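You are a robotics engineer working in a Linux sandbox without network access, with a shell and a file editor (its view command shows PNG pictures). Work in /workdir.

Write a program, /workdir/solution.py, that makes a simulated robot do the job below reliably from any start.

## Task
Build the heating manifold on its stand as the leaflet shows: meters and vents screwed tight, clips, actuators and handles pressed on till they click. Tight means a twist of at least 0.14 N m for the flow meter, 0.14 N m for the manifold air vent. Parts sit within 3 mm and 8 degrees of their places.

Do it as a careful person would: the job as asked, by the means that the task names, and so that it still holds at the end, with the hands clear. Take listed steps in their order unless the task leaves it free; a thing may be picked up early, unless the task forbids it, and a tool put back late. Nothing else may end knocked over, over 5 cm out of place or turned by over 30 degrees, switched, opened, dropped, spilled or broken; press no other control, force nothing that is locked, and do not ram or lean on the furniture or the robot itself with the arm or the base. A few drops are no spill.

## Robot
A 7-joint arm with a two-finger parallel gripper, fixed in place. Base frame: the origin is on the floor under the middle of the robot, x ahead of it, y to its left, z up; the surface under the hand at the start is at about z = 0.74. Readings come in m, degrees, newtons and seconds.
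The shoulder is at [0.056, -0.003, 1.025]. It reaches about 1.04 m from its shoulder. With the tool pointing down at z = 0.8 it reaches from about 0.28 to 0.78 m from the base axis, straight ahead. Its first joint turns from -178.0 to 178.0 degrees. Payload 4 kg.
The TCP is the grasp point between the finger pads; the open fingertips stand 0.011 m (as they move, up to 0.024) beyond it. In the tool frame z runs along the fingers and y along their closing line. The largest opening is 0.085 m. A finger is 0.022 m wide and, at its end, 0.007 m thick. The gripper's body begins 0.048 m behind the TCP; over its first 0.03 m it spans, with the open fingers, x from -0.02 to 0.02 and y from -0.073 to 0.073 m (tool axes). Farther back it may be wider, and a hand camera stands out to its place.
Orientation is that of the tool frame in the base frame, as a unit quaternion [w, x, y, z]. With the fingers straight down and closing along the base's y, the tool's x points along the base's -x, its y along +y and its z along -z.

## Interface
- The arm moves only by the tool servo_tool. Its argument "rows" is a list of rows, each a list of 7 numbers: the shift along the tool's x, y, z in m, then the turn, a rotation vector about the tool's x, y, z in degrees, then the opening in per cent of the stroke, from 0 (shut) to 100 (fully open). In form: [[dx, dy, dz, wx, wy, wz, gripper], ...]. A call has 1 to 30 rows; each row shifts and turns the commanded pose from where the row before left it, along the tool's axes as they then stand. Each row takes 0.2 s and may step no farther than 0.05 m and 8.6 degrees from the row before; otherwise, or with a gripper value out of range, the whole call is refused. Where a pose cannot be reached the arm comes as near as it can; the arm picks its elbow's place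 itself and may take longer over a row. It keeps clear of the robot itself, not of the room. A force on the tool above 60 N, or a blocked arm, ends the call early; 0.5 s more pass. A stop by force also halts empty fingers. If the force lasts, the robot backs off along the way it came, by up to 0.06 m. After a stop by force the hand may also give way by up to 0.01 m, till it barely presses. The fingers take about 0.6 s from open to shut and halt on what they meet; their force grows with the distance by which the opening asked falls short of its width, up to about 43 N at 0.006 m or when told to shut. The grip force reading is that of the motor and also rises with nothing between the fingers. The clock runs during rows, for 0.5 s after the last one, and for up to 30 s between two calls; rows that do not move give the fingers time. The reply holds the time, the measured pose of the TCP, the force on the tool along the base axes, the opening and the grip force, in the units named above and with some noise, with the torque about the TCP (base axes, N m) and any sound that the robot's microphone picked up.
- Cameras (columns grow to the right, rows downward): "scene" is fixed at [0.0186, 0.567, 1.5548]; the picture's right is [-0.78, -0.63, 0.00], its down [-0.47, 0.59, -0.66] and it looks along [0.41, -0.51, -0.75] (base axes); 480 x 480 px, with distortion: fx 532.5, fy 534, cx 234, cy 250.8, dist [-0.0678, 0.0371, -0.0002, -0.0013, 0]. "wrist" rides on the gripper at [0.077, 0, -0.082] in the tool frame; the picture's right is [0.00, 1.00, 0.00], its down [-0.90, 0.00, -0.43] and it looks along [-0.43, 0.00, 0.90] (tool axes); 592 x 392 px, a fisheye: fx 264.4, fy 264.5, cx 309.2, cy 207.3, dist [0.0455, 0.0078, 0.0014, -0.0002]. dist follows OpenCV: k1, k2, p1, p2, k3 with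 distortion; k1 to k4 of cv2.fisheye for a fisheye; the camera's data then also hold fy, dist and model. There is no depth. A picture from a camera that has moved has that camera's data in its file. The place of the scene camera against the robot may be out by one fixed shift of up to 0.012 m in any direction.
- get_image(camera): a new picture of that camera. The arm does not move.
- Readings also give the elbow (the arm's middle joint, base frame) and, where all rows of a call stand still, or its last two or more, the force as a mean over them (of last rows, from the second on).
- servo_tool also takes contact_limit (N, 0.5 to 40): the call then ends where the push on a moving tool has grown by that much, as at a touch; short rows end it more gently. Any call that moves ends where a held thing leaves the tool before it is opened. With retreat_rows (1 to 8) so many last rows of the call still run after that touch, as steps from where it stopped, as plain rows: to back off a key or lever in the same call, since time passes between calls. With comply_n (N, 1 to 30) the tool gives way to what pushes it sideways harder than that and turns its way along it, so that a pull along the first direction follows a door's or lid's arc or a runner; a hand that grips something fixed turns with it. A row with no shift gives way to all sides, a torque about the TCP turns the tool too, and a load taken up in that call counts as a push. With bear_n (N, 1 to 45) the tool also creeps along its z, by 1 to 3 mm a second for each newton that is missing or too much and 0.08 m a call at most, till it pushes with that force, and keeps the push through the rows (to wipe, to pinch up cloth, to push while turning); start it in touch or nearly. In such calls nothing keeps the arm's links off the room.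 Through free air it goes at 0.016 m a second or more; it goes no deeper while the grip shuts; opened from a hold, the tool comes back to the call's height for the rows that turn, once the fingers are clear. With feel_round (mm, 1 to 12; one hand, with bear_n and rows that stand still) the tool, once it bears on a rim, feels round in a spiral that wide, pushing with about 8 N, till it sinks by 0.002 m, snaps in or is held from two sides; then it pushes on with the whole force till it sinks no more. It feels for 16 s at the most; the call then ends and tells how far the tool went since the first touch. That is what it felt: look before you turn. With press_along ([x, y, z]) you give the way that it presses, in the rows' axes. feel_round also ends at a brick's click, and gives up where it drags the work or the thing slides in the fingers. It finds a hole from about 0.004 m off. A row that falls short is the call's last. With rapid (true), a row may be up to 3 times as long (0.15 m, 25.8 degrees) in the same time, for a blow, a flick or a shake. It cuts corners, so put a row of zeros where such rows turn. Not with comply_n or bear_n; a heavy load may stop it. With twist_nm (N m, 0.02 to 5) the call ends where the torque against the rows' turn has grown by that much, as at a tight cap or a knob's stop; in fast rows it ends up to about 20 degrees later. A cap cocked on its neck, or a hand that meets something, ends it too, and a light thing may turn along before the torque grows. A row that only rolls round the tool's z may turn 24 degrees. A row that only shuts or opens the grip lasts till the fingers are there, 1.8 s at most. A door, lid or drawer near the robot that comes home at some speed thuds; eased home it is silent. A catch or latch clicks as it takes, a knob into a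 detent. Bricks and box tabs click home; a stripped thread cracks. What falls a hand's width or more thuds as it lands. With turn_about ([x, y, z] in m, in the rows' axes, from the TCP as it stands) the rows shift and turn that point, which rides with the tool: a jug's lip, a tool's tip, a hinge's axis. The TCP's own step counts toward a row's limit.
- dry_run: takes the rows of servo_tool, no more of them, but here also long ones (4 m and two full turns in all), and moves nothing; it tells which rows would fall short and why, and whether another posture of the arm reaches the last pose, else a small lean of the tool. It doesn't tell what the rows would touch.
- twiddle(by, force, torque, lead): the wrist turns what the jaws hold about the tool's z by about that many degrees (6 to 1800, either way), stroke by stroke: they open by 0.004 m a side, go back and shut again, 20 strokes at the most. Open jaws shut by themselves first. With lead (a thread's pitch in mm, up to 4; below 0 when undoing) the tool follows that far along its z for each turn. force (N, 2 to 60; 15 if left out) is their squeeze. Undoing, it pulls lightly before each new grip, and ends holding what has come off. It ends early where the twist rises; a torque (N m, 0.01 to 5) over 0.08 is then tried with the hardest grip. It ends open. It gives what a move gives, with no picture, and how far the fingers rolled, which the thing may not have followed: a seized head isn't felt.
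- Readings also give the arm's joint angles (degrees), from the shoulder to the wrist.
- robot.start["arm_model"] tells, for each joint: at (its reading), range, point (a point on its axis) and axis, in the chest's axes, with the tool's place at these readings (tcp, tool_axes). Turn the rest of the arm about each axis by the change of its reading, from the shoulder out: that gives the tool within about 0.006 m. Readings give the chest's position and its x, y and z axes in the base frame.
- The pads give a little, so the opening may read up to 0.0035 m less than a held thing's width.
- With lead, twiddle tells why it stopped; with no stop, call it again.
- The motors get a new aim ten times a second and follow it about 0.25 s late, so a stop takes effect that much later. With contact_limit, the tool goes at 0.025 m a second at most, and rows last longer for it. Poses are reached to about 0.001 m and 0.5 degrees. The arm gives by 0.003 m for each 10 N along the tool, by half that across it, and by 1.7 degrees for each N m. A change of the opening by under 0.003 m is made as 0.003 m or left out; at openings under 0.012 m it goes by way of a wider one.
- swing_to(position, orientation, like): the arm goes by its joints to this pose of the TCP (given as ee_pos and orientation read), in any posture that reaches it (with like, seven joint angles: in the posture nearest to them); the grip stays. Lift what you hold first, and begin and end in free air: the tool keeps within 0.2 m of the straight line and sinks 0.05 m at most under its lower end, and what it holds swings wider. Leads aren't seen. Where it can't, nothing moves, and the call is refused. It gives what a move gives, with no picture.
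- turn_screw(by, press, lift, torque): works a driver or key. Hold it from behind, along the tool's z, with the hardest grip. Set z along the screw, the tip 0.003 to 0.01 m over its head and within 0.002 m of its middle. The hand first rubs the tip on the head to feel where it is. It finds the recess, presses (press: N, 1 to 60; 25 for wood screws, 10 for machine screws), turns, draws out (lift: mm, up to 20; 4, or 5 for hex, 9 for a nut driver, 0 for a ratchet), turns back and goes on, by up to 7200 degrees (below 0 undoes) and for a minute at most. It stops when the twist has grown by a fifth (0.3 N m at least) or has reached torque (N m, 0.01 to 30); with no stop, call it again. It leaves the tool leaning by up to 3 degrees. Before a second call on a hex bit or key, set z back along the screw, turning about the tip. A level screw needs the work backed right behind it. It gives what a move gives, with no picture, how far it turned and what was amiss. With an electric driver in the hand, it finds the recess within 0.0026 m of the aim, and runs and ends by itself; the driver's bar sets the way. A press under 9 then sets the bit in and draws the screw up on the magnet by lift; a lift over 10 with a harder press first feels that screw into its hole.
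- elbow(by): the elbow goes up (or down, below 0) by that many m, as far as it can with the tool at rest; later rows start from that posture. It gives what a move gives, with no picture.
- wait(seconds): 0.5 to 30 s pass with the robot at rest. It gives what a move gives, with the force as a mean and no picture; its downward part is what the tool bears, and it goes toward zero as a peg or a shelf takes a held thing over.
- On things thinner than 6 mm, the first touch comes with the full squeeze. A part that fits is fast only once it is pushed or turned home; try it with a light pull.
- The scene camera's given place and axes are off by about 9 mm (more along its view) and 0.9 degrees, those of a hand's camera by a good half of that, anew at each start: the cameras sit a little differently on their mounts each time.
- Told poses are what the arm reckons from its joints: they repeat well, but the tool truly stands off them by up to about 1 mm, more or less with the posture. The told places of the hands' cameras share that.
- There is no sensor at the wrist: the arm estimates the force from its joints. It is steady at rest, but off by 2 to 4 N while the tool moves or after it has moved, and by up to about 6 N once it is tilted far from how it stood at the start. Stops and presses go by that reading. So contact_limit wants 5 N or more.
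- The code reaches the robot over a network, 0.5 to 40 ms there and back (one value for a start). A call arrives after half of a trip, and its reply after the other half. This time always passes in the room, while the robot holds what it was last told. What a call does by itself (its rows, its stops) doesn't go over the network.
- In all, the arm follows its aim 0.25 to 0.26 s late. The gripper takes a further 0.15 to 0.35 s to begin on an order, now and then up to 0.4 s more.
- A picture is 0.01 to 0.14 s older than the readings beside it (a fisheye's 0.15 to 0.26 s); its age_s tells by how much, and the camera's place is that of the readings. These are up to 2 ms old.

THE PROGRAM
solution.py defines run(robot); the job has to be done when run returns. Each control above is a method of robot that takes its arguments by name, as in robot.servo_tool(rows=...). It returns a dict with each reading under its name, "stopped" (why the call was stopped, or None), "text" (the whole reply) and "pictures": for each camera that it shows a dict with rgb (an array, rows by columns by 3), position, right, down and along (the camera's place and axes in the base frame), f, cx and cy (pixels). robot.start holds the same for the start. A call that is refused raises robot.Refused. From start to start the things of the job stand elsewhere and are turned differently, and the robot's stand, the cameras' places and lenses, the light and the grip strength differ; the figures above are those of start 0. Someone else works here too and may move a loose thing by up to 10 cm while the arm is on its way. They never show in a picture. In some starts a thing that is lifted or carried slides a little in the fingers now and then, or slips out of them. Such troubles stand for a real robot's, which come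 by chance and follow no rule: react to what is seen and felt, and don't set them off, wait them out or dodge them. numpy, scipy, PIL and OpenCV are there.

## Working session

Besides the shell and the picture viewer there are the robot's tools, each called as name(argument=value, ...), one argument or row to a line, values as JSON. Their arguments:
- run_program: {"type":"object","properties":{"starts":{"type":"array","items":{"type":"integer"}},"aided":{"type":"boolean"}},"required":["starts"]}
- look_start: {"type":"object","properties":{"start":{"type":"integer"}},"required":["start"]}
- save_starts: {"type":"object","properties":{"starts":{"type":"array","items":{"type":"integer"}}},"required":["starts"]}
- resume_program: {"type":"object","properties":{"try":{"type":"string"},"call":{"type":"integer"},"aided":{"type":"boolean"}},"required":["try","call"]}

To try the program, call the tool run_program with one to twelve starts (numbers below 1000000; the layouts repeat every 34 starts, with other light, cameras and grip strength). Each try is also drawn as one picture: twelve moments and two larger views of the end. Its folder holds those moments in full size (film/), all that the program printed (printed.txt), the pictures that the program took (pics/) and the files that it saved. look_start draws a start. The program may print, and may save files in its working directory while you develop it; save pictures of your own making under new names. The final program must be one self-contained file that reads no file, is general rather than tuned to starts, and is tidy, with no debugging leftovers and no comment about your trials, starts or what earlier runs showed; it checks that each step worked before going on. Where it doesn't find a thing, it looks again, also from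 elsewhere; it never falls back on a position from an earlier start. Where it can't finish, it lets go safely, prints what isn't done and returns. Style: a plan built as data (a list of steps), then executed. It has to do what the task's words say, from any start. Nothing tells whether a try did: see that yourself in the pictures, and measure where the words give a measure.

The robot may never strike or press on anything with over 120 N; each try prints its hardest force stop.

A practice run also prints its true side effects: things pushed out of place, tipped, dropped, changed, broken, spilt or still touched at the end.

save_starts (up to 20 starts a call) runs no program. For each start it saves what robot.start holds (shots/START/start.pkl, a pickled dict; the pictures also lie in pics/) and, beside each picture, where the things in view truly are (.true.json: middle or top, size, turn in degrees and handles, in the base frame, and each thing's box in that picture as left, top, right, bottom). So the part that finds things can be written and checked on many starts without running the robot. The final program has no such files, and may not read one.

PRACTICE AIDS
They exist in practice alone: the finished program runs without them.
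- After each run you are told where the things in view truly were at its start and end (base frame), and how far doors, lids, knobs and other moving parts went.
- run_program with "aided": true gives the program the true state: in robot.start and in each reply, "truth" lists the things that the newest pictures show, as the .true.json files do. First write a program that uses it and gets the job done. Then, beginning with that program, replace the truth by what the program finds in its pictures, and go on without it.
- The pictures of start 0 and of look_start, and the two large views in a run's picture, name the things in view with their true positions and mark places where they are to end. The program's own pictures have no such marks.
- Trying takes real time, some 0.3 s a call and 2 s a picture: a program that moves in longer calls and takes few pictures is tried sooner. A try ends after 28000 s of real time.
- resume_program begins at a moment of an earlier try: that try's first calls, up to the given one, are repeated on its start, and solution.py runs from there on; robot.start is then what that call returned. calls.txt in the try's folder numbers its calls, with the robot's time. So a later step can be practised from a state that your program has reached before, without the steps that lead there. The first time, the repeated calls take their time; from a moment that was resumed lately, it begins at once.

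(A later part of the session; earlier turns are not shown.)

```bash
cd /workdir && cat src/a_geom.py src/b_parts.py
```

```text
import contextlib
import functools
import itertools
from dataclasses import dataclass

import cv2
import numpy as np
from scipy.spatial.transform import Rotation

MM = 0.001
X, Y, Z = np.eye(3)
BENCH = 0.74


# ---------------------------------------------------------------- poses

def unit(v):
    v = np.asarray(v, float)
    return v / (np.linalg.norm(v, axis=-1, keepdims=True) + 1e-12)


def pose(position=(0, 0, 0), axes=np.eye(3)):
    T = np.eye(4)
    T[:3, :3], T[:3, 3] = axes, position
    return T


def shift(x=0.0, y=0.0, z=0.0):
    return pose((x, y, z))


def at(x=0.0, y=0.0, z=0.0):
    """A shift given in mm."""
    return shift(x * MM, y * MM, z * MM)


def turn(axis, degrees):
    return pose(axes=Rotation.from_rotvec(unit(axis) * np.radians(degrees)).as_matrix())


def inverse(T):
    return pose(-T[:3, :3].T @ T[:3, 3], T[:3, :3].T)


def apply(T, points):
    return np.asarray(points) @ T[:3, :3].T + T[:3, 3]


def nudged(T, twist, about):
    """T shifted by twist[:3] and turned by twist[3:] (radians) about a point."""
    R = Rotation.from_rotvec(twist[3:]).as_matrix()
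    return pose(about + twist[:3] - R @ about, R) @ T


def angle(a, b):
    return float(np.degrees(np.arccos(np.clip(unit(a) @ unit(b), -1, 1))))


def heading(v):
    return float(np.degrees(np.arctan2(v[1], v[0])))


def wrap(degrees):
    return (degrees + 180) % 360 - 180


def ramp(x, low, high):
    return np.clip((x - low) / (high - low), 0, 1)


# ---------------------------------------------------------------- shapes

# How a material looks against the bench: two chroma values, (R-B)/sum and (R-G)/sum, and the log of its lightness;
# then the spread of its saturation, of its hue and of its lightness.
MATERIALS = {
    "bench": (0, 0, -0.06, 0.013, 0.005, 0.15),
    "steel": (0.02, 0.011, -0.22, 0.055, 0.009, 0.4),
    "white": (0.005, 0.002, 0.48, 0.02, 0.005, 0.27),
    "paper": (0.02, 0.005, 0.55, 0.025, 0.006, 0.28),
    "grey": (0.001, 0.003, -0.15, 0.018, 0.005, 0.34),
    "shade": (0.008, 0.004, -0.4, 0.018, 0.005, 0.22),
    "black": (0.011, 0.006, -0.85, 0.018, 0.005, 0.4),
    "wood": (0.18, 0.083, -0.04, 0.034, 0.007, 0.28),
    "brass": (0.23, 0.076, -0.3, 0.09, 0.014, 0.42),
    "red": (0.3, 0.285, -0.36, 0.14, 0.012, 0.27),
    "blue": (-0.23, -0.06, -0.28, 0.1, 0.012, 0.25),
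    "hole": (0.22, 0.09, -0.85, 0.1, 0.014, 0.5),
    "vague": (np.nan,) * 6,
}
MATERIAL_INDEX = {name: i for i, name in enumerate(MATERIALS)}
MATERIAL_LOOKS = np.array(list(MATERIALS.values()))
VAGUE, FLOOR = MATERIAL_INDEX["vague"], len(MATERIALS)


class Solid:
    """A convex prism or frustum, given in mm: an outline swept from low to high along an axis."""

    def __init__(self, material, outline, low, high, axis="z", taper=1.0):
        outline = np.array(outline, float)
        n, middle = len(outline), outline.mean(0)
        ends = [np.c_[outline, np.full(n, low)], np.c_[middle + (outline - middle) * taper, np.full(n, high)]]
        self.material = MATERIAL_INDEX[material]
        self.corners = v = np.vstack(ends)[:, {"x": [2, 0, 1], "y": [0, 2, 1], "z": [0, 1, 2]}[axis]] * MM
        i = np.arange(n)
        j = (i + 1) % n
        along = np.eye(3)["xyz".index(axis)]
        normals = unit(np.vstack([np.cross(v[j] - v[i], v[i + n] - v[i]), along, along]))
        anchors = v[np.r_[i, 0, n]]
        self.normals = normals * np.sign(((anchors - v.mean(0)) * normals).sum(1))[:, None]
        self.offsets = (self.normals * anchors).sum(1)
        self.edges = v[np.r_[np.c_[i, j], np.c_[i + n, j + n], np.c_[j, j + n]]]
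        self.sides = self.normals[np.r_[np.c_[i, i * 0 + n], np.c_[i, i * 0 + n + 1], np.c_[i, j]]]
        self.centre = v.mean(0)
        self.radius = np.linalg.norm(v - self.centre, axis=1).max()


def box(material, x, y, z):
    """Each extent is (low, high), or one number for a half width about zero."""
    (x0, x1), (y0, y1), (z0, z1) = [(-e, e) if np.isscalar(e) else sorted(e) for e in (x, y, z)]
    return Solid(material, [(x0, y0), (x1, y0), (x1, y1), (x0, y1)], z0, z1)


def rod(material, diameter, low, high, at=(0, 0), axis="z", sides=24, spin=0, taper=1.0):
    """A cylinder, or with six sides a hexagon whose diameter is across the flats."""
    flat = np.cos(np.pi / sides)
    radius = diameter / 2 / (flat if sides == 6 else (1 + flat) / 2)
    a = np.arange(sides) * 2 * np.pi / sides + np.radians(spin)
    return Solid(material, np.c_[np.cos(a), np.sin(a)] * radius + at, low, high, axis, taper)


class Shape:
    """A union of convex solids."""

    def __init__(self, solids):
        self.solids = solids
        self.corners = np.vstack([s.corners for s in solids])
        self.edges = np.vstack([s.edges for s in solids])
        self.sides = np.vstack([s.sides for s in solids])
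        self.sharp = (self.sides[:, 0] * self.sides[:, 1]).sum(1) < 0.9
        self.centre = (self.corners.min(0) + self.corners.max(0)) / 2
        self.radius = np.linalg.norm(self.corners - self.centre, axis=1).max()

    def outside(self, points):
        """How far each point is outside the shape, at least."""
        return np.min([(points @ s.normals.T - s.offsets).max(-1) for s in self.solids], 0)

    @functools.lru_cache(None)
    def skin(self, spacing_mm):
        """Points all over the surface, the sharp edges among them."""
        spacing, found = spacing_mm * MM, []
        for s in self.solids:
            found += [np.linspace(a, b, int(np.linalg.norm(b - a) / spacing) + 2) for a, b in s.edges]
        for s in self.solids:
            sides = [np.linspace(a, b, int((b - a) / spacing) + 2) for a, b in zip(s.corners.min(0), s.corners.max(0))]
            grid = np.stack(np.meshgrid(*sides), -1).reshape(-1, 3)
            height = grid @ s.normals.T - s.offsets
            near = (height.max(1) < 1e-6) & (height.max(1) > -spacing * 0.7)
            found.append(grid[near] - s.normals[height[near].argmax(1)] * height[near].max(1, keepdims=True))
        points = np.vstack(found)
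        points = points[self.outside(points) > -0.5 * MM]
        return points[np.unique(np.floor(points / spacing * 1.4 + 0.01), axis=0, return_index=True)[1]]

    def facets(self):
        """Points spread evenly over the surface, with normals and materials; rare materials have longer normals."""
        rng, found = np.random.default_rng(0), []
        for way in unit(np.array([v for v in itertools.product((-1, 0, 1), repeat=3) if any(v)])):
            origin = self.centre + way * self.radius * 30
            across = np.linalg.svd(way[None])[2][1:]
            rays = unit(self.centre + rng.uniform(-1, 1, (600, 2)) @ across * self.radius - origin)
            depth, material, normal = self.cast(origin, rays)
            k = np.isfinite(depth) & (material != VAGUE)
            found.append(np.c_[origin + rays[k] * depth[k, None], normal[k], material[k]])
        found = rng.permutation(np.vstack(found))[:6000]
        chosen, far = [], np.full(len(found), np.inf)
        for _ in range(int(150 + 1500 * self.radius)):
            chosen.append(found[far.argmax()])
            far = np.minimum(far, np.linalg.norm((found - chosen[-1])[:, :6] * np.repeat([1, 2 * MM], 3), axis=1))
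        chosen = np.array(chosen, np.float32)
        material = chosen[:, 6].astype(int)
        weight = np.float32(np.maximum(np.bincount(material) / len(chosen), 0.06)[material, None] ** -0.5)
        return chosen[:, :3], chosen[:, 3:6] * weight * 4 / weight.sum(), material

    def ridges(self):
        """Points spread along the outer edges: places, directions, the normals on both sides, and sharpness."""
        length = np.linalg.norm(self.edges[:, 1] - self.edges[:, 0], axis=1)
        length *= np.concatenate([np.full(len(s.edges), s.material != VAGUE) for s in self.solids])
        marks = (np.arange(900) + 0.5) / 900 * length.sum()
        k = np.searchsorted(np.cumsum(length), marks)
        along = self.edges[k, 1] - self.edges[k, 0]
        points = self.edges[k, 1] - along * ((np.cumsum(length)[k] - marks) / length[k])[:, None]
        outer = np.all([self.outside(points + (self.sides[k, i] - 0.3 * self.sides[k, 1 - i]) * 0.5 * MM) > 0 for i in (0, 1)], 0)
        keep = np.nonzero(outer)[0]
        keep = keep[::int(self.sharp[k[keep]].sum() / (120 + 1000 * self.radius)) + 1]
        return np.float32(points[keep]), np.float32(unit(along[keep])), np.float32(self.sides[k[keep]]), self.sharp[k[keep]]

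    def cast(self, origin, rays):
        """Distance along each unit ray to the first solid (inf: none), its material and its normal there."""
        depth, material, normal = np.full(len(rays), np.inf), np.zeros(len(rays), int), np.zeros_like(rays)
        for s in self.solids:
            to = s.centre - origin
            k = np.nonzero(to @ to - np.maximum(rays @ to, 0) ** 2 < s.radius ** 2)[0]
            if len(k):
                slope = rays[k] @ s.normals.T + 1e-12
                t = (s.offsets - s.normals @ origin) / slope
                entries = np.where(slope < 0, t, 0)
                enter = entries.max(1)
                first = (enter < np.where(slope > 0, t, np.inf).min(1)) & (enter < depth[k])
                k = k[first]
                depth[k], material[k], normal[k] = enter[first], s.material, s.normals[entries[first].argmax(1)]
        return depth, material, normal


# ---------------------------------------------------------------- the things of the job (mm, z up when fitted)

SADDLE_X, BAR_Y, BAR_Z = 88, {"red": 45, "blue": -45}, {"red": 122, "blue": 67}
PORTS_X, VENT_X, STEM_X, PORT_Z = (-50, 0, 50), 128, -132, 28


def stand_shape():
    solids = [box("wood", 124.4, 84.4, (0, 10))]
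    for x in (-SADDLE_X, SADDLE_X):
        solids.append(box("steel", (x - 14.7, x + 14.7), 79.5, (10, 12)))
        for colour, y in BAR_Y.items():
            seat = BAR_Z[colour] - 16
            solids.append(box("steel", (x - 7.7, x + 7.7), (y - 26, y + 26), (10, seat)))
            solids.append(box(colour, (x - 7.9, x + 7.9), (y - 26.2, y + 26.2), (seat - 18.8, seat - 8.5)))
            solids += [box("vague", (x - 8, x + 8), (y + k * 15.5, y + k * 22), (seat, seat + 24)) for k in (1, -1)]
    return Shape(solids)


def bar_shape(colour):
    solids = [box("steel", (-100, 101), 15.6, 15.6), box(colour, 70, 15.8, (-6.3, 3.7)), box("brass", (101, 145), 14.2, 14.2),
              rod("brass", 31, -149, -112, axis="x"), rod("brass", 17.8, 0, 23, (STEM_X, 0)),
              box("brass", (STEM_X - 4, STEM_X + 4), 2.7, (23, 33))]
    solids += [rod("brass", 32, x, x + 11, axis="x", sides=6, spin=30) for x in (-159, -111)]
    solids += [box(colour, (x - 1.2, x + 1.2), 19.6, (-18, 18.9)) for x in (-98, -78, 78, 98)]
    solids += [rod("vague", 20, -40, -15, (x, 0), sides=12) for x in PORTS_X]
    for x in PORTS_X + (VENT_X,):
        if colour == "red" or x == VENT_X:
            solids += [rod("brass", 24.3, 0, PORT_Z, (x, 0)), rod("hole", 12.5, 20, PORT_Z + 0.05, (x, 0))]
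        else:
            solids += [rod("brass", 31.5, 0, 19.7, (x, 0)), rod("grey", 23.4, 0, PORT_Z, (x, 0))]
    return Shape(solids)


def cradle_shape():
    blocks = [box("wood", (k * 81.3, k * 95), 24.4, (0, 30.5)) for k in (1, -1)]
    lugs = [box("wood", (k * 81.3, k * 95), (j * 18, j * 24.4), (0, 38)) for k in (1, -1) for j in (1, -1)]
    return Shape([box("wood", 99, 24.4, (0, 5.5))] + blocks + lugs)


def holder_shape(holes):
    return Shape([box("wood", holes[-1] + 25.8, 14.1, (0, 16))] + [rod("hole", 13.7, 1, 16.05, (x, 0)) for x in holes])


def leaflet_shape():
    return Shape([Solid("paper", [(0, 0), (2, 0), (147, 267), (145, 267)], -210, 210, "x")])


def clip_shape():
    bridge = [(-25.5, 28.3), (25.5, 28.3), (25.5, 33), (22.5, 36), (-22.5, 36), (-25.5, 33)]
    legs = [[(k * 25.5, 0), (k * 25.5, 28.3), (k * 21.5, 28.3), (k * 21.5, 5), (k * 24.5, 0)] for k in (1, -1)]
    pad = Solid("black", [(-6, 26), (6, 26), (8, 28.3), (-8, 28.3)], -21.5, 21.5, "x")
    return Shape([pad] + [Solid("black", side, -8, 8, "y") for side in [bridge] + legs])


def handle_shape(colour):
    wings = [[(k * 9, 3), (k * 14, 3), (k * 25, 12), (k * 25, 21), (k * 13, 21), (k * 9, 16)] for k in (1, -1)]
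    return Shape([box(colour, 9, 7.6, (0, 16))] + [Solid(colour, wing, -3, 3, "y") for wing in wings])


def meter_shape():
    return Shape([rod("brass", 11.2, 0, 12), rod("brass", 23.8, 12, 24, sides=6), rod("white", 14.4, 24, 62),
                  rod("white", 14.4, 62, 64, taper=0.7), rod("red", 14.6, 40, 45)])


def ring_shape():
    return Shape([rod("red", 24.7, 0, 13.7), rod("vague", 17, -0.05, 13.75)])


def vent_shape():
    return Shape([rod("brass", 11.3, 0, 12), rod("brass", 22, 12, 18), rod("brass", 24.5, 18, 20, taper=1.16),
                  rod("brass", 28.4, 20, 49), rod("brass", 28.4, 49, 51.5, taper=0.82), rod("black", 9, 51.5, 58)])


def actuator_shape():
    return Shape([rod("grey", 40, 0, 11.5, sides=32), rod("white", 40.1, 11.5, 47, sides=32),
                  rod("white", 40.1, 47, 50, sides=32, taper=0.85), rod("blue", 15, 49, 50.1), rod("vague", 25, -0.05, 1)])


UPRIGHT, LYING, UPSIDE_DOWN = np.eye(4), turn(X, 90), turn(X, 180)


@dataclass(eq=False)
class Kind:
    name: str
    shape: Shape
    colours: tuple = ()                 # the materials by which it catches the eye
    plain: float = 1                    # how plainly it shows in a clear picture
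    count: int = 1
    spins: int = 1                      # in how many turns about its z it is the same
    rests: tuple = (UPRIGHT,)           # the ways in which it lies on a level top; it is put down in the first
    grips: tuple = ()                   # closing axis, grip point (mm) and width (mm), the surest first

    @property
    def stands(self):
        return self.rests[0] is UPRIGHT

    def resting(self, rest, place, yaw=0.0):
        """Its pose with its middle over a place on a level top."""
        corners = apply(rest, self.shape.corners)
        return pose(place) @ turn(Z, yaw) @ pose(-np.r_[apply(rest, self.shape.centre)[:2], corners[:, 2].min()]) @ rest


def across(width, heights, axis=X):
    return tuple((axis, (0, 0, z), width) for z in heights)


BENCH_TOP = Shape([box("bench", 640, (-270, 415), 20)])
STAND = Kind("stand", stand_shape(), ("wood",), 0.5)
LEAFLET = Kind("leaflet", leaflet_shape(), ("paper",), 0.4)
LEAFLET_ROOM = Kind("leaflet", Shape([Solid("vague", [(-6, 0), (220, 0), (165, 275), (143, 275)], -215, 215, "x")]))
CRADLE = Kind("cradle", cradle_shape(), ("wood",), 0.4, 2, 2)
HOLDERS = [Kind("holder", holder_shape(holes), ("wood",), 2.4, 1, 2) for holes in ((-60, 0, 60), (-30, 30))]
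BARS = {colour: Kind(name, bar_shape(colour), (colour, "brass"), plain,
                     grips=tuple((Y, (x - 12, 0, 2), 32) for x in (0, -8, 8, -16, 16, -26, 26)))
        for colour, name, plain in (("blue", "return bar", 0.45), ("red", "flow bar", 0.8))}
BAR_ENDS = Shape([solid for solid in BARS["red"].shape.solids if abs(solid.centre[0]) > 0.1])
HANDLES = {colour: Kind(colour + " handle", handle_shape(colour), (colour,), 1.6, 1, 2, (UPRIGHT, LYING, UPSIDE_DOWN),
                        across(50, [16]) + across(15.5, [9], Y)) for colour in BARS}
CLIP = Kind("saddle clip", clip_shape(), ("black",), 1.0, 4, 2, (UPRIGHT, LYING, UPSIDE_DOWN, turn(Y, 90)),
            across(51, [27, 21]) + across(16, [31, 34.5], Y) + across(10, [31], Z))
METER = Kind("flow meter", meter_shape(), ("brass", "white"), 0.65, 3, 24, (turn(X, 97), turn(X, 84), UPRIGHT),
             across(14.4, [40, 46, 52]) + across(64, [32], Z))
RING = Kind("lock ring", ring_shape(), ("red",), 2.5, 3, 24, (UPRIGHT, LYING), across(25, [7]) + across(14, [7], Z))
VENT = Kind("air vent", vent_shape(), ("brass",), 1.1, 2, 24, (LYING, UPRIGHT),
            across(28.4, [36, 42, 30]) + across(58, [29], Z))
ACTUATOR = Kind("actuator", actuator_shape(), ("white",), 1.0, 3, 24, (UPRIGHT, LYING, UPSIDE_DOWN),
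                across(40, [30, 37, 23]) + across(50, [25], Z))
FITTINGS = [HOLDERS[0], CRADLE, HOLDERS[1]]
SMALL_PARTS = [ACTUATOR, VENT, METER, *HANDLES.values(), RING, CLIP]


@dataclass(eq=False)
class Thing:
    kind: Kind
    T: np.ndarray
    sure: float = 1
    seen: float = 1
    loose: bool = True
    tries: int = 0                      # how often it has been tried since it was last pushed elsewhere

    @property
    def body(self):
        return self.kind.shape, self.T

    @property
    def centre(self):
        return apply(self.T, self.kind.shape.centre)
```

```bash
cd /workdir && cat src/c_vision.py && cat src/e_plan.py
```

```text
# ---------------------------------------------------------------- pictures

def chroma(rgb):
    total = rgb.sum(-1) + 30.0
    return np.stack([(rgb[..., 0] - rgb[..., 2]) / total, (rgb[..., 0] - rgb[..., 1]) / total], -1)


CAMERA = pose((0.077, 0, -0.082), np.c_[Y, unit((-0.9024, 0, -0.4308)), unit((-0.4308, 0, 0.9024))])


class View:
    """A picture of the hand's camera, taken with the TCP at a given place and the fingers at a given width."""

    def __init__(self, picture, tcp, width, mount):
        self.rgb = picture["rgb"]
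        self.focal = np.array([picture["f"], picture["fy"]])
        self.middle, self.lens = np.array([picture["cx"], picture["cy"]]), picture["dist"]
        axes = Rotation.from_matrix(np.array([picture["right"], picture["down"], picture["along"]]).T).as_matrix()
        self.tool, self.width = pose(tcp, axes @ CAMERA[:3, :3].T), width
        self.set_mount(mount)

    def set_mount(self, mount):
        """mount: the camera's true pose in the tool frame."""
        self.T = self.tool @ mount
        self.eye = self.T[:3, 3]

    def spread(self, r2):
        k = self.lens
        return 1 + r2 * (k[0] + r2 * (k[1] + r2 * (k[2] + r2 * k[3])))

    def project(self, points):
        eye, axes, focal, middle = (a.astype(points.dtype) for a in (self.eye, self.T[:3, :3], self.focal, self.middle))
        c = (points - eye) @ axes
        r = np.hypot(c[..., 0], c[..., 1]) + 1e-12
        t = np.arctan2(r, c[..., 2])
        return c[..., :2] * (t * self.spread(t * t) / r)[..., None] * focal + middle

    def rays(self, pixels):
        xy = (pixels - self.middle) / self.focal
        t = r = np.linalg.norm(xy, axis=-1, keepdims=True) + 1e-12
        for _ in range(8):
            t = r / self.spread(t * t)
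        return np.concatenate([xy / r * np.sin(t), np.cos(t)], -1) @ self.T[:3, :3].T

    def shows(self, pixels, margin=2):
        inside = ((pixels > margin) & (pixels < np.array(self.rgb.shape[1::-1]) - 1 - margin)).all(-1)
        return inside & (np.linalg.norm((pixels - self.middle) / self.focal, axis=-1) < 1.1)


def sample(image, pixels):
    flat = np.ascontiguousarray(pixels, np.float32).reshape(-1, 2)
    count = len(flat)
    flat = np.resize(flat, (count // 1024 + 1, 1024, 2))
    values = cv2.remap(image, flat, None, cv2.INTER_LINEAR, borderMode=cv2.BORDER_REPLICATE)
    return values.reshape((-1,) + image.shape[2:])[:count].reshape(pixels.shape[:-1] + image.shape[2:])


def first_hits(view, rays, bodies):
    """Depth, material, surface normal and index of the first of the bodies (shape, pose) that each ray meets."""
    depth, material, which = np.full(len(rays), np.inf), np.zeros(len(rays), int), np.full(len(rays), -1)
    facet = np.zeros_like(rays)
    for i, (shape, T) in enumerate(bodies):
        to = apply(T, shape.centre) - view.eye
        k = np.nonzero(to @ to - np.maximum(rays @ to, 0) ** 2 < shape.radius ** 2)[0]
        if len(k):
            d, m, n = shape.cast(apply(inverse(T), view.eye), rays[k] @ T[:3, :3])
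            nearer = d < depth[k]
            k = k[nearer]
            depth[k], material[k], facet[k], which[k] = d[nearer], m[nearer], n[nearer] @ T[:3, :3].T, i
    return depth, material, facet, which


# ---------------------------------------------------------------- fitting shapes to the edges in pictures

STEP = 0.5


def outline(shape, T, view, others=(), spacing=2.5):
    """Visible points on the shape's edges: places, pixels, normals, and how the look changes across them."""
    eye = apply(inverse(T), view.eye)
    facing = np.einsum("esk,ek->es", shape.sides, eye - shape.edges.mean(1)) > 0
    rim = np.nonzero(facing[:, 0] != facing[:, 1])[0]
    chosen = np.r_[rim, np.nonzero(facing.all(1) & shape.sharp)[0]]
    ends = apply(T, shape.edges[chosen])
    length = np.linalg.norm(np.diff(view.project(ends), axis=1)[:, 0], axis=1).clip(1e-6, 600)
    total = np.cumsum(length)
    marks = np.arange(spacing / 2, total[-1], spacing)
    k = np.searchsorted(total, marks)
    along = ends[k, 1] - ends[k, 0]
    points = ends[k, 1] - along * ((total[k] - marks) / length[k])[:, None]
    pixels = view.project(points)
    normals = unit(view.project(points + unit(along) * 1e-4) - pixels)[:, ::-1] * [1, -1]
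    keep = view.shows(pixels, 4)
    points, pixels, normals, edge = points[keep], pixels[keep], normals[keep], chosen[k][keep]
    rays = view.rays(np.vstack([pixels + 0.4 * normals, pixels - 0.4 * normals]))
    depth, material, facet, which = (np.stack(np.split(a, 2)) for a in first_hits(view, rays, [(shape, T), *others]))
    distance = np.linalg.norm(points - view.eye, axis=1)
    looks = MATERIAL_LOOKS[material]
    change = (looks[0] - looks[1])[:, :3]
    change[:, 2] *= np.abs(change[:, 2]) > np.hypot(*looks[..., 5])
    coloured = np.hypot(change[:, 0], change[:, 1]) > 0.13
    keep = (depth > distance * 0.975).all(0) & ((depth < distance * 1.04) & (which == 0)).any(0)
    rise = (facet[0] * facet[1]).sum(1) < 0.9
    keep &= ~np.isnan(change[:, 0]) & (coloured | (change[:, 2] != 0) | rise)
    change[coloured, 2], change[~coloured, :2] = 0, 0
    return points[keep], pixels[keep], normals[keep], unit(np.nan_to_num(change[keep])), edge[keep]


def edge_profiles(view, pixels, normals, change, reach):
    """How well the expected edge shows at each half pixel along the normals; only the peaks are kept."""
    half = int(reach / STEP)
    steps = np.arange(-half - 6, half + 7) * STEP
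    line = pixels[:, None] + steps[:, None] * normals[:, None]
    across = normals[:, None, ::-1] * [1, -1]
    rgb = sample(np.float32(view.rgb), np.array([line - across, line, line + across])).mean(0)

    def at(k):
        return rgb[:, 6 + k:len(steps) - 6 + k]

    slope = (at(1) + at(2) - at(-1) - at(-2)) / 2
    grey = slope.mean(-1)
    strength = np.sqrt(grey ** 2 + 3 * ((slope - grey[..., None]) ** 2).mean(-1))
    ahead, behind = (at(2) + at(3) + at(4)) / 3, (at(-2) + at(-3) + at(-4)) / 3
    tint = np.einsum("nkc,nc->nk", chroma(ahead) - chroma(behind), change[:, :2])
    light = np.log((ahead.sum(-1) + 30) / (behind.sum(-1) + 30)) * change[:, 2:]
    uncoloured = ~change[:, :2].any(1, keepdims=True)
    strength = strength * np.maximum(ramp(tint, 0.02, 0.14) + ramp(light, 0.02, 0.2), 0.5 * uncoloured)
    left, mid, right = strength[:, :-2], strength[:, 1:-1], strength[:, 2:]
    peak = (mid > left) & (mid >= right)
    offset = steps[7:-7] + STEP * np.where(peak, (right - left) / (2 * (2 * mid - left - right) + 1e-6), 0)
    score = peak * mid ** 2 / (mid ** 2 + 12.0 ** 2) * np.sqrt(mid / (mid.max(1, keepdims=True) + 1e-6))
    best = np.argsort(-score, axis=1)[:, :4]
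    return np.take_along_axis(offset, best, 1), np.take_along_axis(score, best, 1)


def observe(shape, T, view, others, reach):
    """Edge points, the pixels that each moves across its edge per metre, and where edges show near it."""
    points, pixels, normals, change, edge = outline(shape, T, view, others)
    gain = np.stack([((view.project(points + e * 1e-4) - pixels) * normals).sum(1) / 1e-4 for e in np.eye(3)], 1)
    return (points, gain, *edge_profiles(view, pixels, normals, change, reach), edge)


def agree(J, offsets, scores, stiffness, start, blur):
    """The parameters that bring most points onto edges, by annealed least squares; stiffness pulls them to start."""
    x = np.zeros(J.shape[1])
    for sigma in np.geomspace(blur, 0.6, 7):
        for _ in range(2):
            miss = offsets - (J @ x)[:, None]
            w = scores * np.exp(-0.5 * (miss / sigma) ** 2)
            w /= (w.sum(1, keepdims=True) + 0.2) * max(sigma, 1.0) ** 2
            H = J.T @ (J * w.sum(1)[:, None]) + np.diag(stiffness)
            x = x + np.linalg.solve(H, J.T @ (w * miss).sum(1) + stiffness * (start - x))
    support = (scores * np.exp(-0.5 * ((offsets - (J @ x)[:, None]) / 0.9) ** 2)).max(1)
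    return x, support


def fit(shape, T, views, sigma, others=lambda view: (), reaches=(6, 3), axes=np.eye(3)):
    """Refine a pose on the edges in the views. sigma: how unsure it is along (mm) and about (degrees) the axes.

    Returns the pose and the share of the outline that lies on edges."""
    stiffness = 1 / np.r_[np.array(sigma[:3]) * MM, np.radians(sigma[3:])].clip(1e-7) ** 2
    gone, support = np.zeros(6), np.zeros(1)
    for reach in reaches:
        centre = apply(T, shape.centre)
        points, gain, offsets, scores, _ = (np.concatenate(a) for a in zip(
            *[observe(shape, T, view, others(view), reach) for view in views]))
        if len(points) < 20:
            return T, 0.0
        J = np.c_[gain @ axes, np.cross(points - centre, gain) @ axes]
        x, support = agree(J, offsets, scores, stiffness, -gone, reach / 2)
        T, gone = nudged(T, np.r_[axes @ x[:3], axes @ x[3:]], centre), gone + x
    return T, float(support.mean())


def calibrate(things, views, mount):
    """Fit the camera's pose on the hand, together with the poses of things on the bench, to the edges in the views."""
    sigma = np.r_[[8 * MM] * 3, [0.015] * 3, np.tile([0.02, 0.02, 1e-4, 1e-3, 1e-3, 0.1], len(things))]
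    gone = np.zeros(len(sigma))
    for reach in (10, 8, 5, 3, 3):
        found = []
        for (k, thing), view in itertools.product(enumerate(things), views):
            others = [(shape, view.tool) for shape in hand_in_view(round(view.width / MM))]
            points, gain, offsets, scores, _ = observe(*thing.body, view, others, reach)
            J = np.zeros((len(points), len(sigma)))
            J[:, :6] = -np.c_[gain @ view.T[:3, :3], np.cross(points - view.eye, gain) @ view.T[:3, :3]]
            J[:, 6 + 6 * k:12 + 6 * k] = np.c_[gain, np.cross(points - thing.T[:3, 3], gain)]
            found.append((J, offsets, scores))
        x, support = agree(*(np.concatenate(a) for a in zip(*found)), 20 / sigma ** 2, -gone, reach / 2)
        mount, gone = mount @ nudged(np.eye(4), x[:6], np.zeros(3)), gone + x
        for k, thing in enumerate(things):
            thing.T = nudged(thing.T, x[6 + 6 * k:12 + 6 * k], thing.T[:3, 3])
        for view in views:
            view.set_mount(mount)
    return mount, float(support.mean())


# ---------------------------------------------------------------- choosing grasps and places

MOST_LEAN = 58
PLAY = 6 * MM
ATTITUDES = np.array([turn(Z, way) @ turn(Y, lean) @ turn(Z, roll - way) @ DOWN for lean in (0, 18, 36)
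                      for way in range(0, 360, 45 if lean else 360) for roll in range(0, 360, 30)])


@dataclass
class Grasp:
    """The tool's pose in the part's frame, the part's width there, and how the hand gets to it where the part lies."""
    G: np.ndarray
    width: float
    cost: float
    opening: float = 0.0
    joints: np.ndarray = None


@dataclass
class Move:
    """A grasp, and the pose to which the part is taken with it."""
    grasp: Grasp
    T: np.ndarray
    joints: np.ndarray
    cost: float


@functools.lru_cache(None)
def grasp_table(kind):
    """All grasps that the part's own shape allows: tool poses, widths, costs and a number shared by those much alike."""
    rows = []
    for rank, (axis, point, width) in enumerate(kind.grips):
        side = X if axis is Z else np.cross(axis, -Z)
        fingers, links = finger_shapes(round(width + 3))
        skin, tip = kind.shape.skin(4), fingertip(width * MM) / MM
        for pitch, roll in itertools.product(range(0, 360, 5), (0, 180)):
            attitude = at(*point) @ pose(axes=np.c_[side, axis, np.cross(side, axis)]) @ turn(Y, pitch) @ turn(Z, roll)
            for depth, offset in itertools.product((3, 5, 8, 12), (0, -3, 3, -6, 6)):
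                G = attitude @ at(offset, 0, depth - tip)
                inside = apply(inverse(G), skin)
                if inside[:, 2].min() > -0.04 and fingers.outside(inside).min() > 0 and links.outside(inside).min() > 0:
                    cost = 0.15 * rank + 3 / min(depth, 11 - abs(offset)) + 0.03 * abs(offset) - 0.01 * depth
                    rows.append((G, width * MM, cost, hash((pitch, roll, width, pitch == 0 and point[2] - depth)) % 10 ** 12))
    G, width, cost, attitude = (np.array(column) for column in zip(*rows))
    n = max(kind.spins // 2, 1)
    return ((spins_of(kind, np.eye(4))[:n, None] @ G).reshape(-1, 4, 4), np.tile(width, n), np.tile(cost, n),
            (attitude * n + np.arange(n)[:, None]).ravel().astype(int))


def lean_of(axes):
    """The angle between the tool's z and straight down, for an array of poses."""
    return np.degrees(np.arccos(-axes[..., 2, 2].clip(-1, 1)))


def grasps(thing, terrain, rest=np.eye(4), lean=MOST_LEAN, most=16):
    """The best ways to pick a thing up that let the hand lean by lean at most once the thing is turned to a rest."""
    G, width, cost, attitude = grasp_table(thing.kind)
    k = np.nonzero(-G[:, :3, 2] @ rest[2, :3] > np.cos(np.radians(lean + 1)))[0]
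    tools, after = thing.T @ G[k], rest @ G[k]
    cost = cost[k] + (lean_of(tools) / 80) ** 2 + (lean_of(after) / 80) ** 2 + 2 * np.abs(tools[:, 2, 1]) + 2 * np.abs(after[:, 2, 1])
    order = np.argsort(cost)
    order = order[(lean_of(tools[order]) < MOST_LEAN) & (np.abs(tools[order, 2, 1]) < 0.55)]
    found = {}
    for batch in np.array_split(order, len(order) // 800 + 1):
        for w, play in itertools.product(set(width[k[batch]]), (PLAY, PLAY * 0.6)):
            some = np.array([i for i in batch[width[k[batch]] == w] if attitude[k[i]] not in found], int)
            strain, joints = terrain.strain(tools[some], w, w + 2 * play)
            for j in np.argsort(strain + cost[some])[:np.isfinite(strain).sum()]:
                i = some[j]
                found.setdefault(attitude[k[i]], Grasp(G[k[i]], w, cost[i] + strain[j] + (play < PLAY), w + 2 * play, joints[j]))
        if len(found) >= 2 * most:
            break
    return sorted(found.values(), key=lambda grasp: grasp.cost)[:most]


def moves(picks, goals, costs, terrain):
    """The ways to take the part to one of the goal poses with one of the grasps, the best first."""
    found = []
    for grasp in picks:
        tools = goals @ grasp.G
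        k = np.nonzero((lean_of(tools) < MOST_LEAN) & (np.abs(tools[:, 2, 1]) < 0.55))[0]
        strain, joints = terrain.strain(tools[k], grasp.width, grasp.width + PLAY * 1.4)
        total = grasp.cost + strain + costs[k] + np.abs(joints - grasp.joints).sum(1) / 600
        found += [Move(grasp, goals[k[i]], joints[i], total[i]) for i in np.nonzero(np.isfinite(total))[0]]
    return sorted(found, key=lambda move: move.cost)


def spins_of(kind, T):
    return np.array([T @ turn(Z, 360 * k / kind.spins) for k in range(kind.spins)])


def levelled(kind, T):
    """The same pose of a round part, but named so that its x is level; a ring's z points up."""
    if kind is RING and T[2, 2] < -0.5:
        T = T @ pose(kind.shape.centre) @ UPSIDE_DOWN @ pose(-kind.shape.centre)
    return T @ turn(Z, -heading((T[2, 1], T[2, 0]))) if kind.spins > 2 and abs(T[2, 2]) < 0.8 else T


def free_spots(stand, terrain):
    """Bare places on the bench, beside the stand and in easy reach, and how unhandy each is."""
    grid = np.array(list(itertools.product(np.arange(-0.48, 0.49, 0.04), np.arange(-0.16, 0.17, 0.04), [0])))
    spots = apply(stand, grid[np.abs(grid[:, 0]) > 0.22])
    reach = np.linalg.norm((spots - SHOULDER)[:, :2], axis=1)
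    cost = (np.abs(reach - 0.52) / 0.14) ** 2 + (terrain.under(spots, 60) > BENCH + MM)
    good = (terrain.under(spots, 44) < BENCH + MM) & (reach < 0.7)
    return spots[good], cost[good]


def move_to_seat(thing, seat, terrain):
    picks = grasps(thing, terrain, lean=0, most=40) if thing.kind.stands else grasps(thing, terrain)
    goals = spins_of(thing.kind, seat)
    return next(iter(moves(picks, goals, np.zeros(len(goals)), terrain)), None)


def move_to_bench(thing, picks, rest, stand, terrain, will_do=lambda thing: True):
    """The best move with one of the grasps to a free spot, in a rest, from which the thing will do."""
    spots, costs = free_spots(stand, terrain)
    costs = costs + 2 * np.linalg.norm(spots - thing.centre, axis=1)
    yaws, tried = range(0, 360, 30), []
    for batch in np.array_split(np.argsort(costs), len(spots) // 12 + 1) if picks else ():
        goals = np.array([thing.kind.resting(rest, spot, yaw) for spot in spots[batch] for yaw in yaws]).reshape(-1, 4, 4)
        for move in moves(picks, goals, np.repeat(costs[batch], len(yaws)), terrain):
            if terrain.gap(move.T[None], thing.kind.shape.skin(10), 14)[0] < -2 * MM:
                continue
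            if not any(np.abs(move.T[:3, :3] - T[:3, :3]).max() < 0.1 and np.abs(move.T - T)[:3, 3].max() < 0.07 for T in tried):
                if will_do(Thing(thing.kind, move.T)):
                    return move
                tried.append(move.T)
                if len(tried) > 30:
                    return None
    return None


def move_aside(thing, stand, later, picks=None, terrain=None):
    """A move to a spot that is free in a later terrain, with given grasps or with those that the present one allows."""
    moves_by_rest = (move_to_bench(thing, picks or grasps(thing, terrain, rest), rest, stand, later) for rest in thing.kind.rests)
    return next(filter(None, moves_by_rest), None)


def move_toward_seat(thing, seat, stand, terrain):
    """A move that leaves the thing where one move fewer takes it to its seat: stood upright, or laid more handily."""
    def move(what, rest, will_do):
        return move_to_bench(what, grasps(what, terrain, rest), rest, stand, terrain, will_do)

    first, second = thing.kind.rests[:2]
    if thing.kind.stands and not move(thing, first, bool):
        return move(thing, second, lambda there: move(there, first, bool))
    return move(thing, first, lambda there: move_to_seat(there, seat, terrain))


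def pushes(thing, way, terrain, whole):
    """The cost, the tool's first pose and the joint angles of the best push of a thing along a way with the shut fingertips."""
    points, ahead = apply(thing.T, thing.kind.shape.skin(4)), unit(way)
    to = points - thing.centre
    rear = thing.centre + ahead * (to @ ahead)[np.abs(to @ np.cross(ahead, Z)) < 0.011].min()
    tips = ATTITUDES @ shift(z=-fingertip(0))
    lowest = (hand_points(0, 0)[0] @ tips[:, 2, :3].T).min(0) + tips[:, 2, 3]
    tips[:, 2, 3] += points[:, 2].min() + 3 * MM - lowest
    for gap in (0.013, 0.019, 0.026, 0.034):
        tools = shift(*(rear - ahead * gap)[:2]) @ tips
        cost, joints = whole.strain(tools, 0, 0)
        k = np.nonzero(np.isfinite(cost))[0]
        for share in (0.35, 0.7, 1):
            cost[k] += terrain.strain(pose((way + ahead * 5 * MM) * share) @ tools[k], 0, 0)[0] / 3
        cost += lean_of(tools) / 30 + np.abs(tools[:, :3, 0] @ ahead) + 50 * gap
        yield cost.min(), tools[cost.argmin()], joints[cost.argmin()]


def way_to_push(thing, stand, terrain, whole):
    """How to push a thing to where it can be picked up: the tool's first pose, its joint angles, and the way."""
    for length in (0.03, 0.06, 0.1) if thing.centre[2] < BENCH + 0.05 else ():
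        found = []
        for direction in range(0, 360, 30):
            way = apply(turn(Z, direction), X * length)
            path = np.array([pose(way * share) @ thing.T for share in np.linspace(0.1, 1, 10)])
            there = Thing(thing.kind, path[-1])
            x, y, _ = apply(inverse(stand), there.centre)
            if abs(x) < 0.58 and -0.22 < y < 0.36 and terrain.gap(path, thing.kind.shape.skin(4), 0).min() > -2.5 * MM:
                cost, tool, joints = min(pushes(thing, way, terrain, whole), key=lambda push: push[0])
                picks = grasps(there, terrain, there.T, most=4) if np.isfinite(cost) else []
                if len(picks) == 4:
                    found.append((cost + picks[-1].cost, tool, joints, way))
        if found:
            return min(found, key=lambda push: push[0])[1:]
    return None
```

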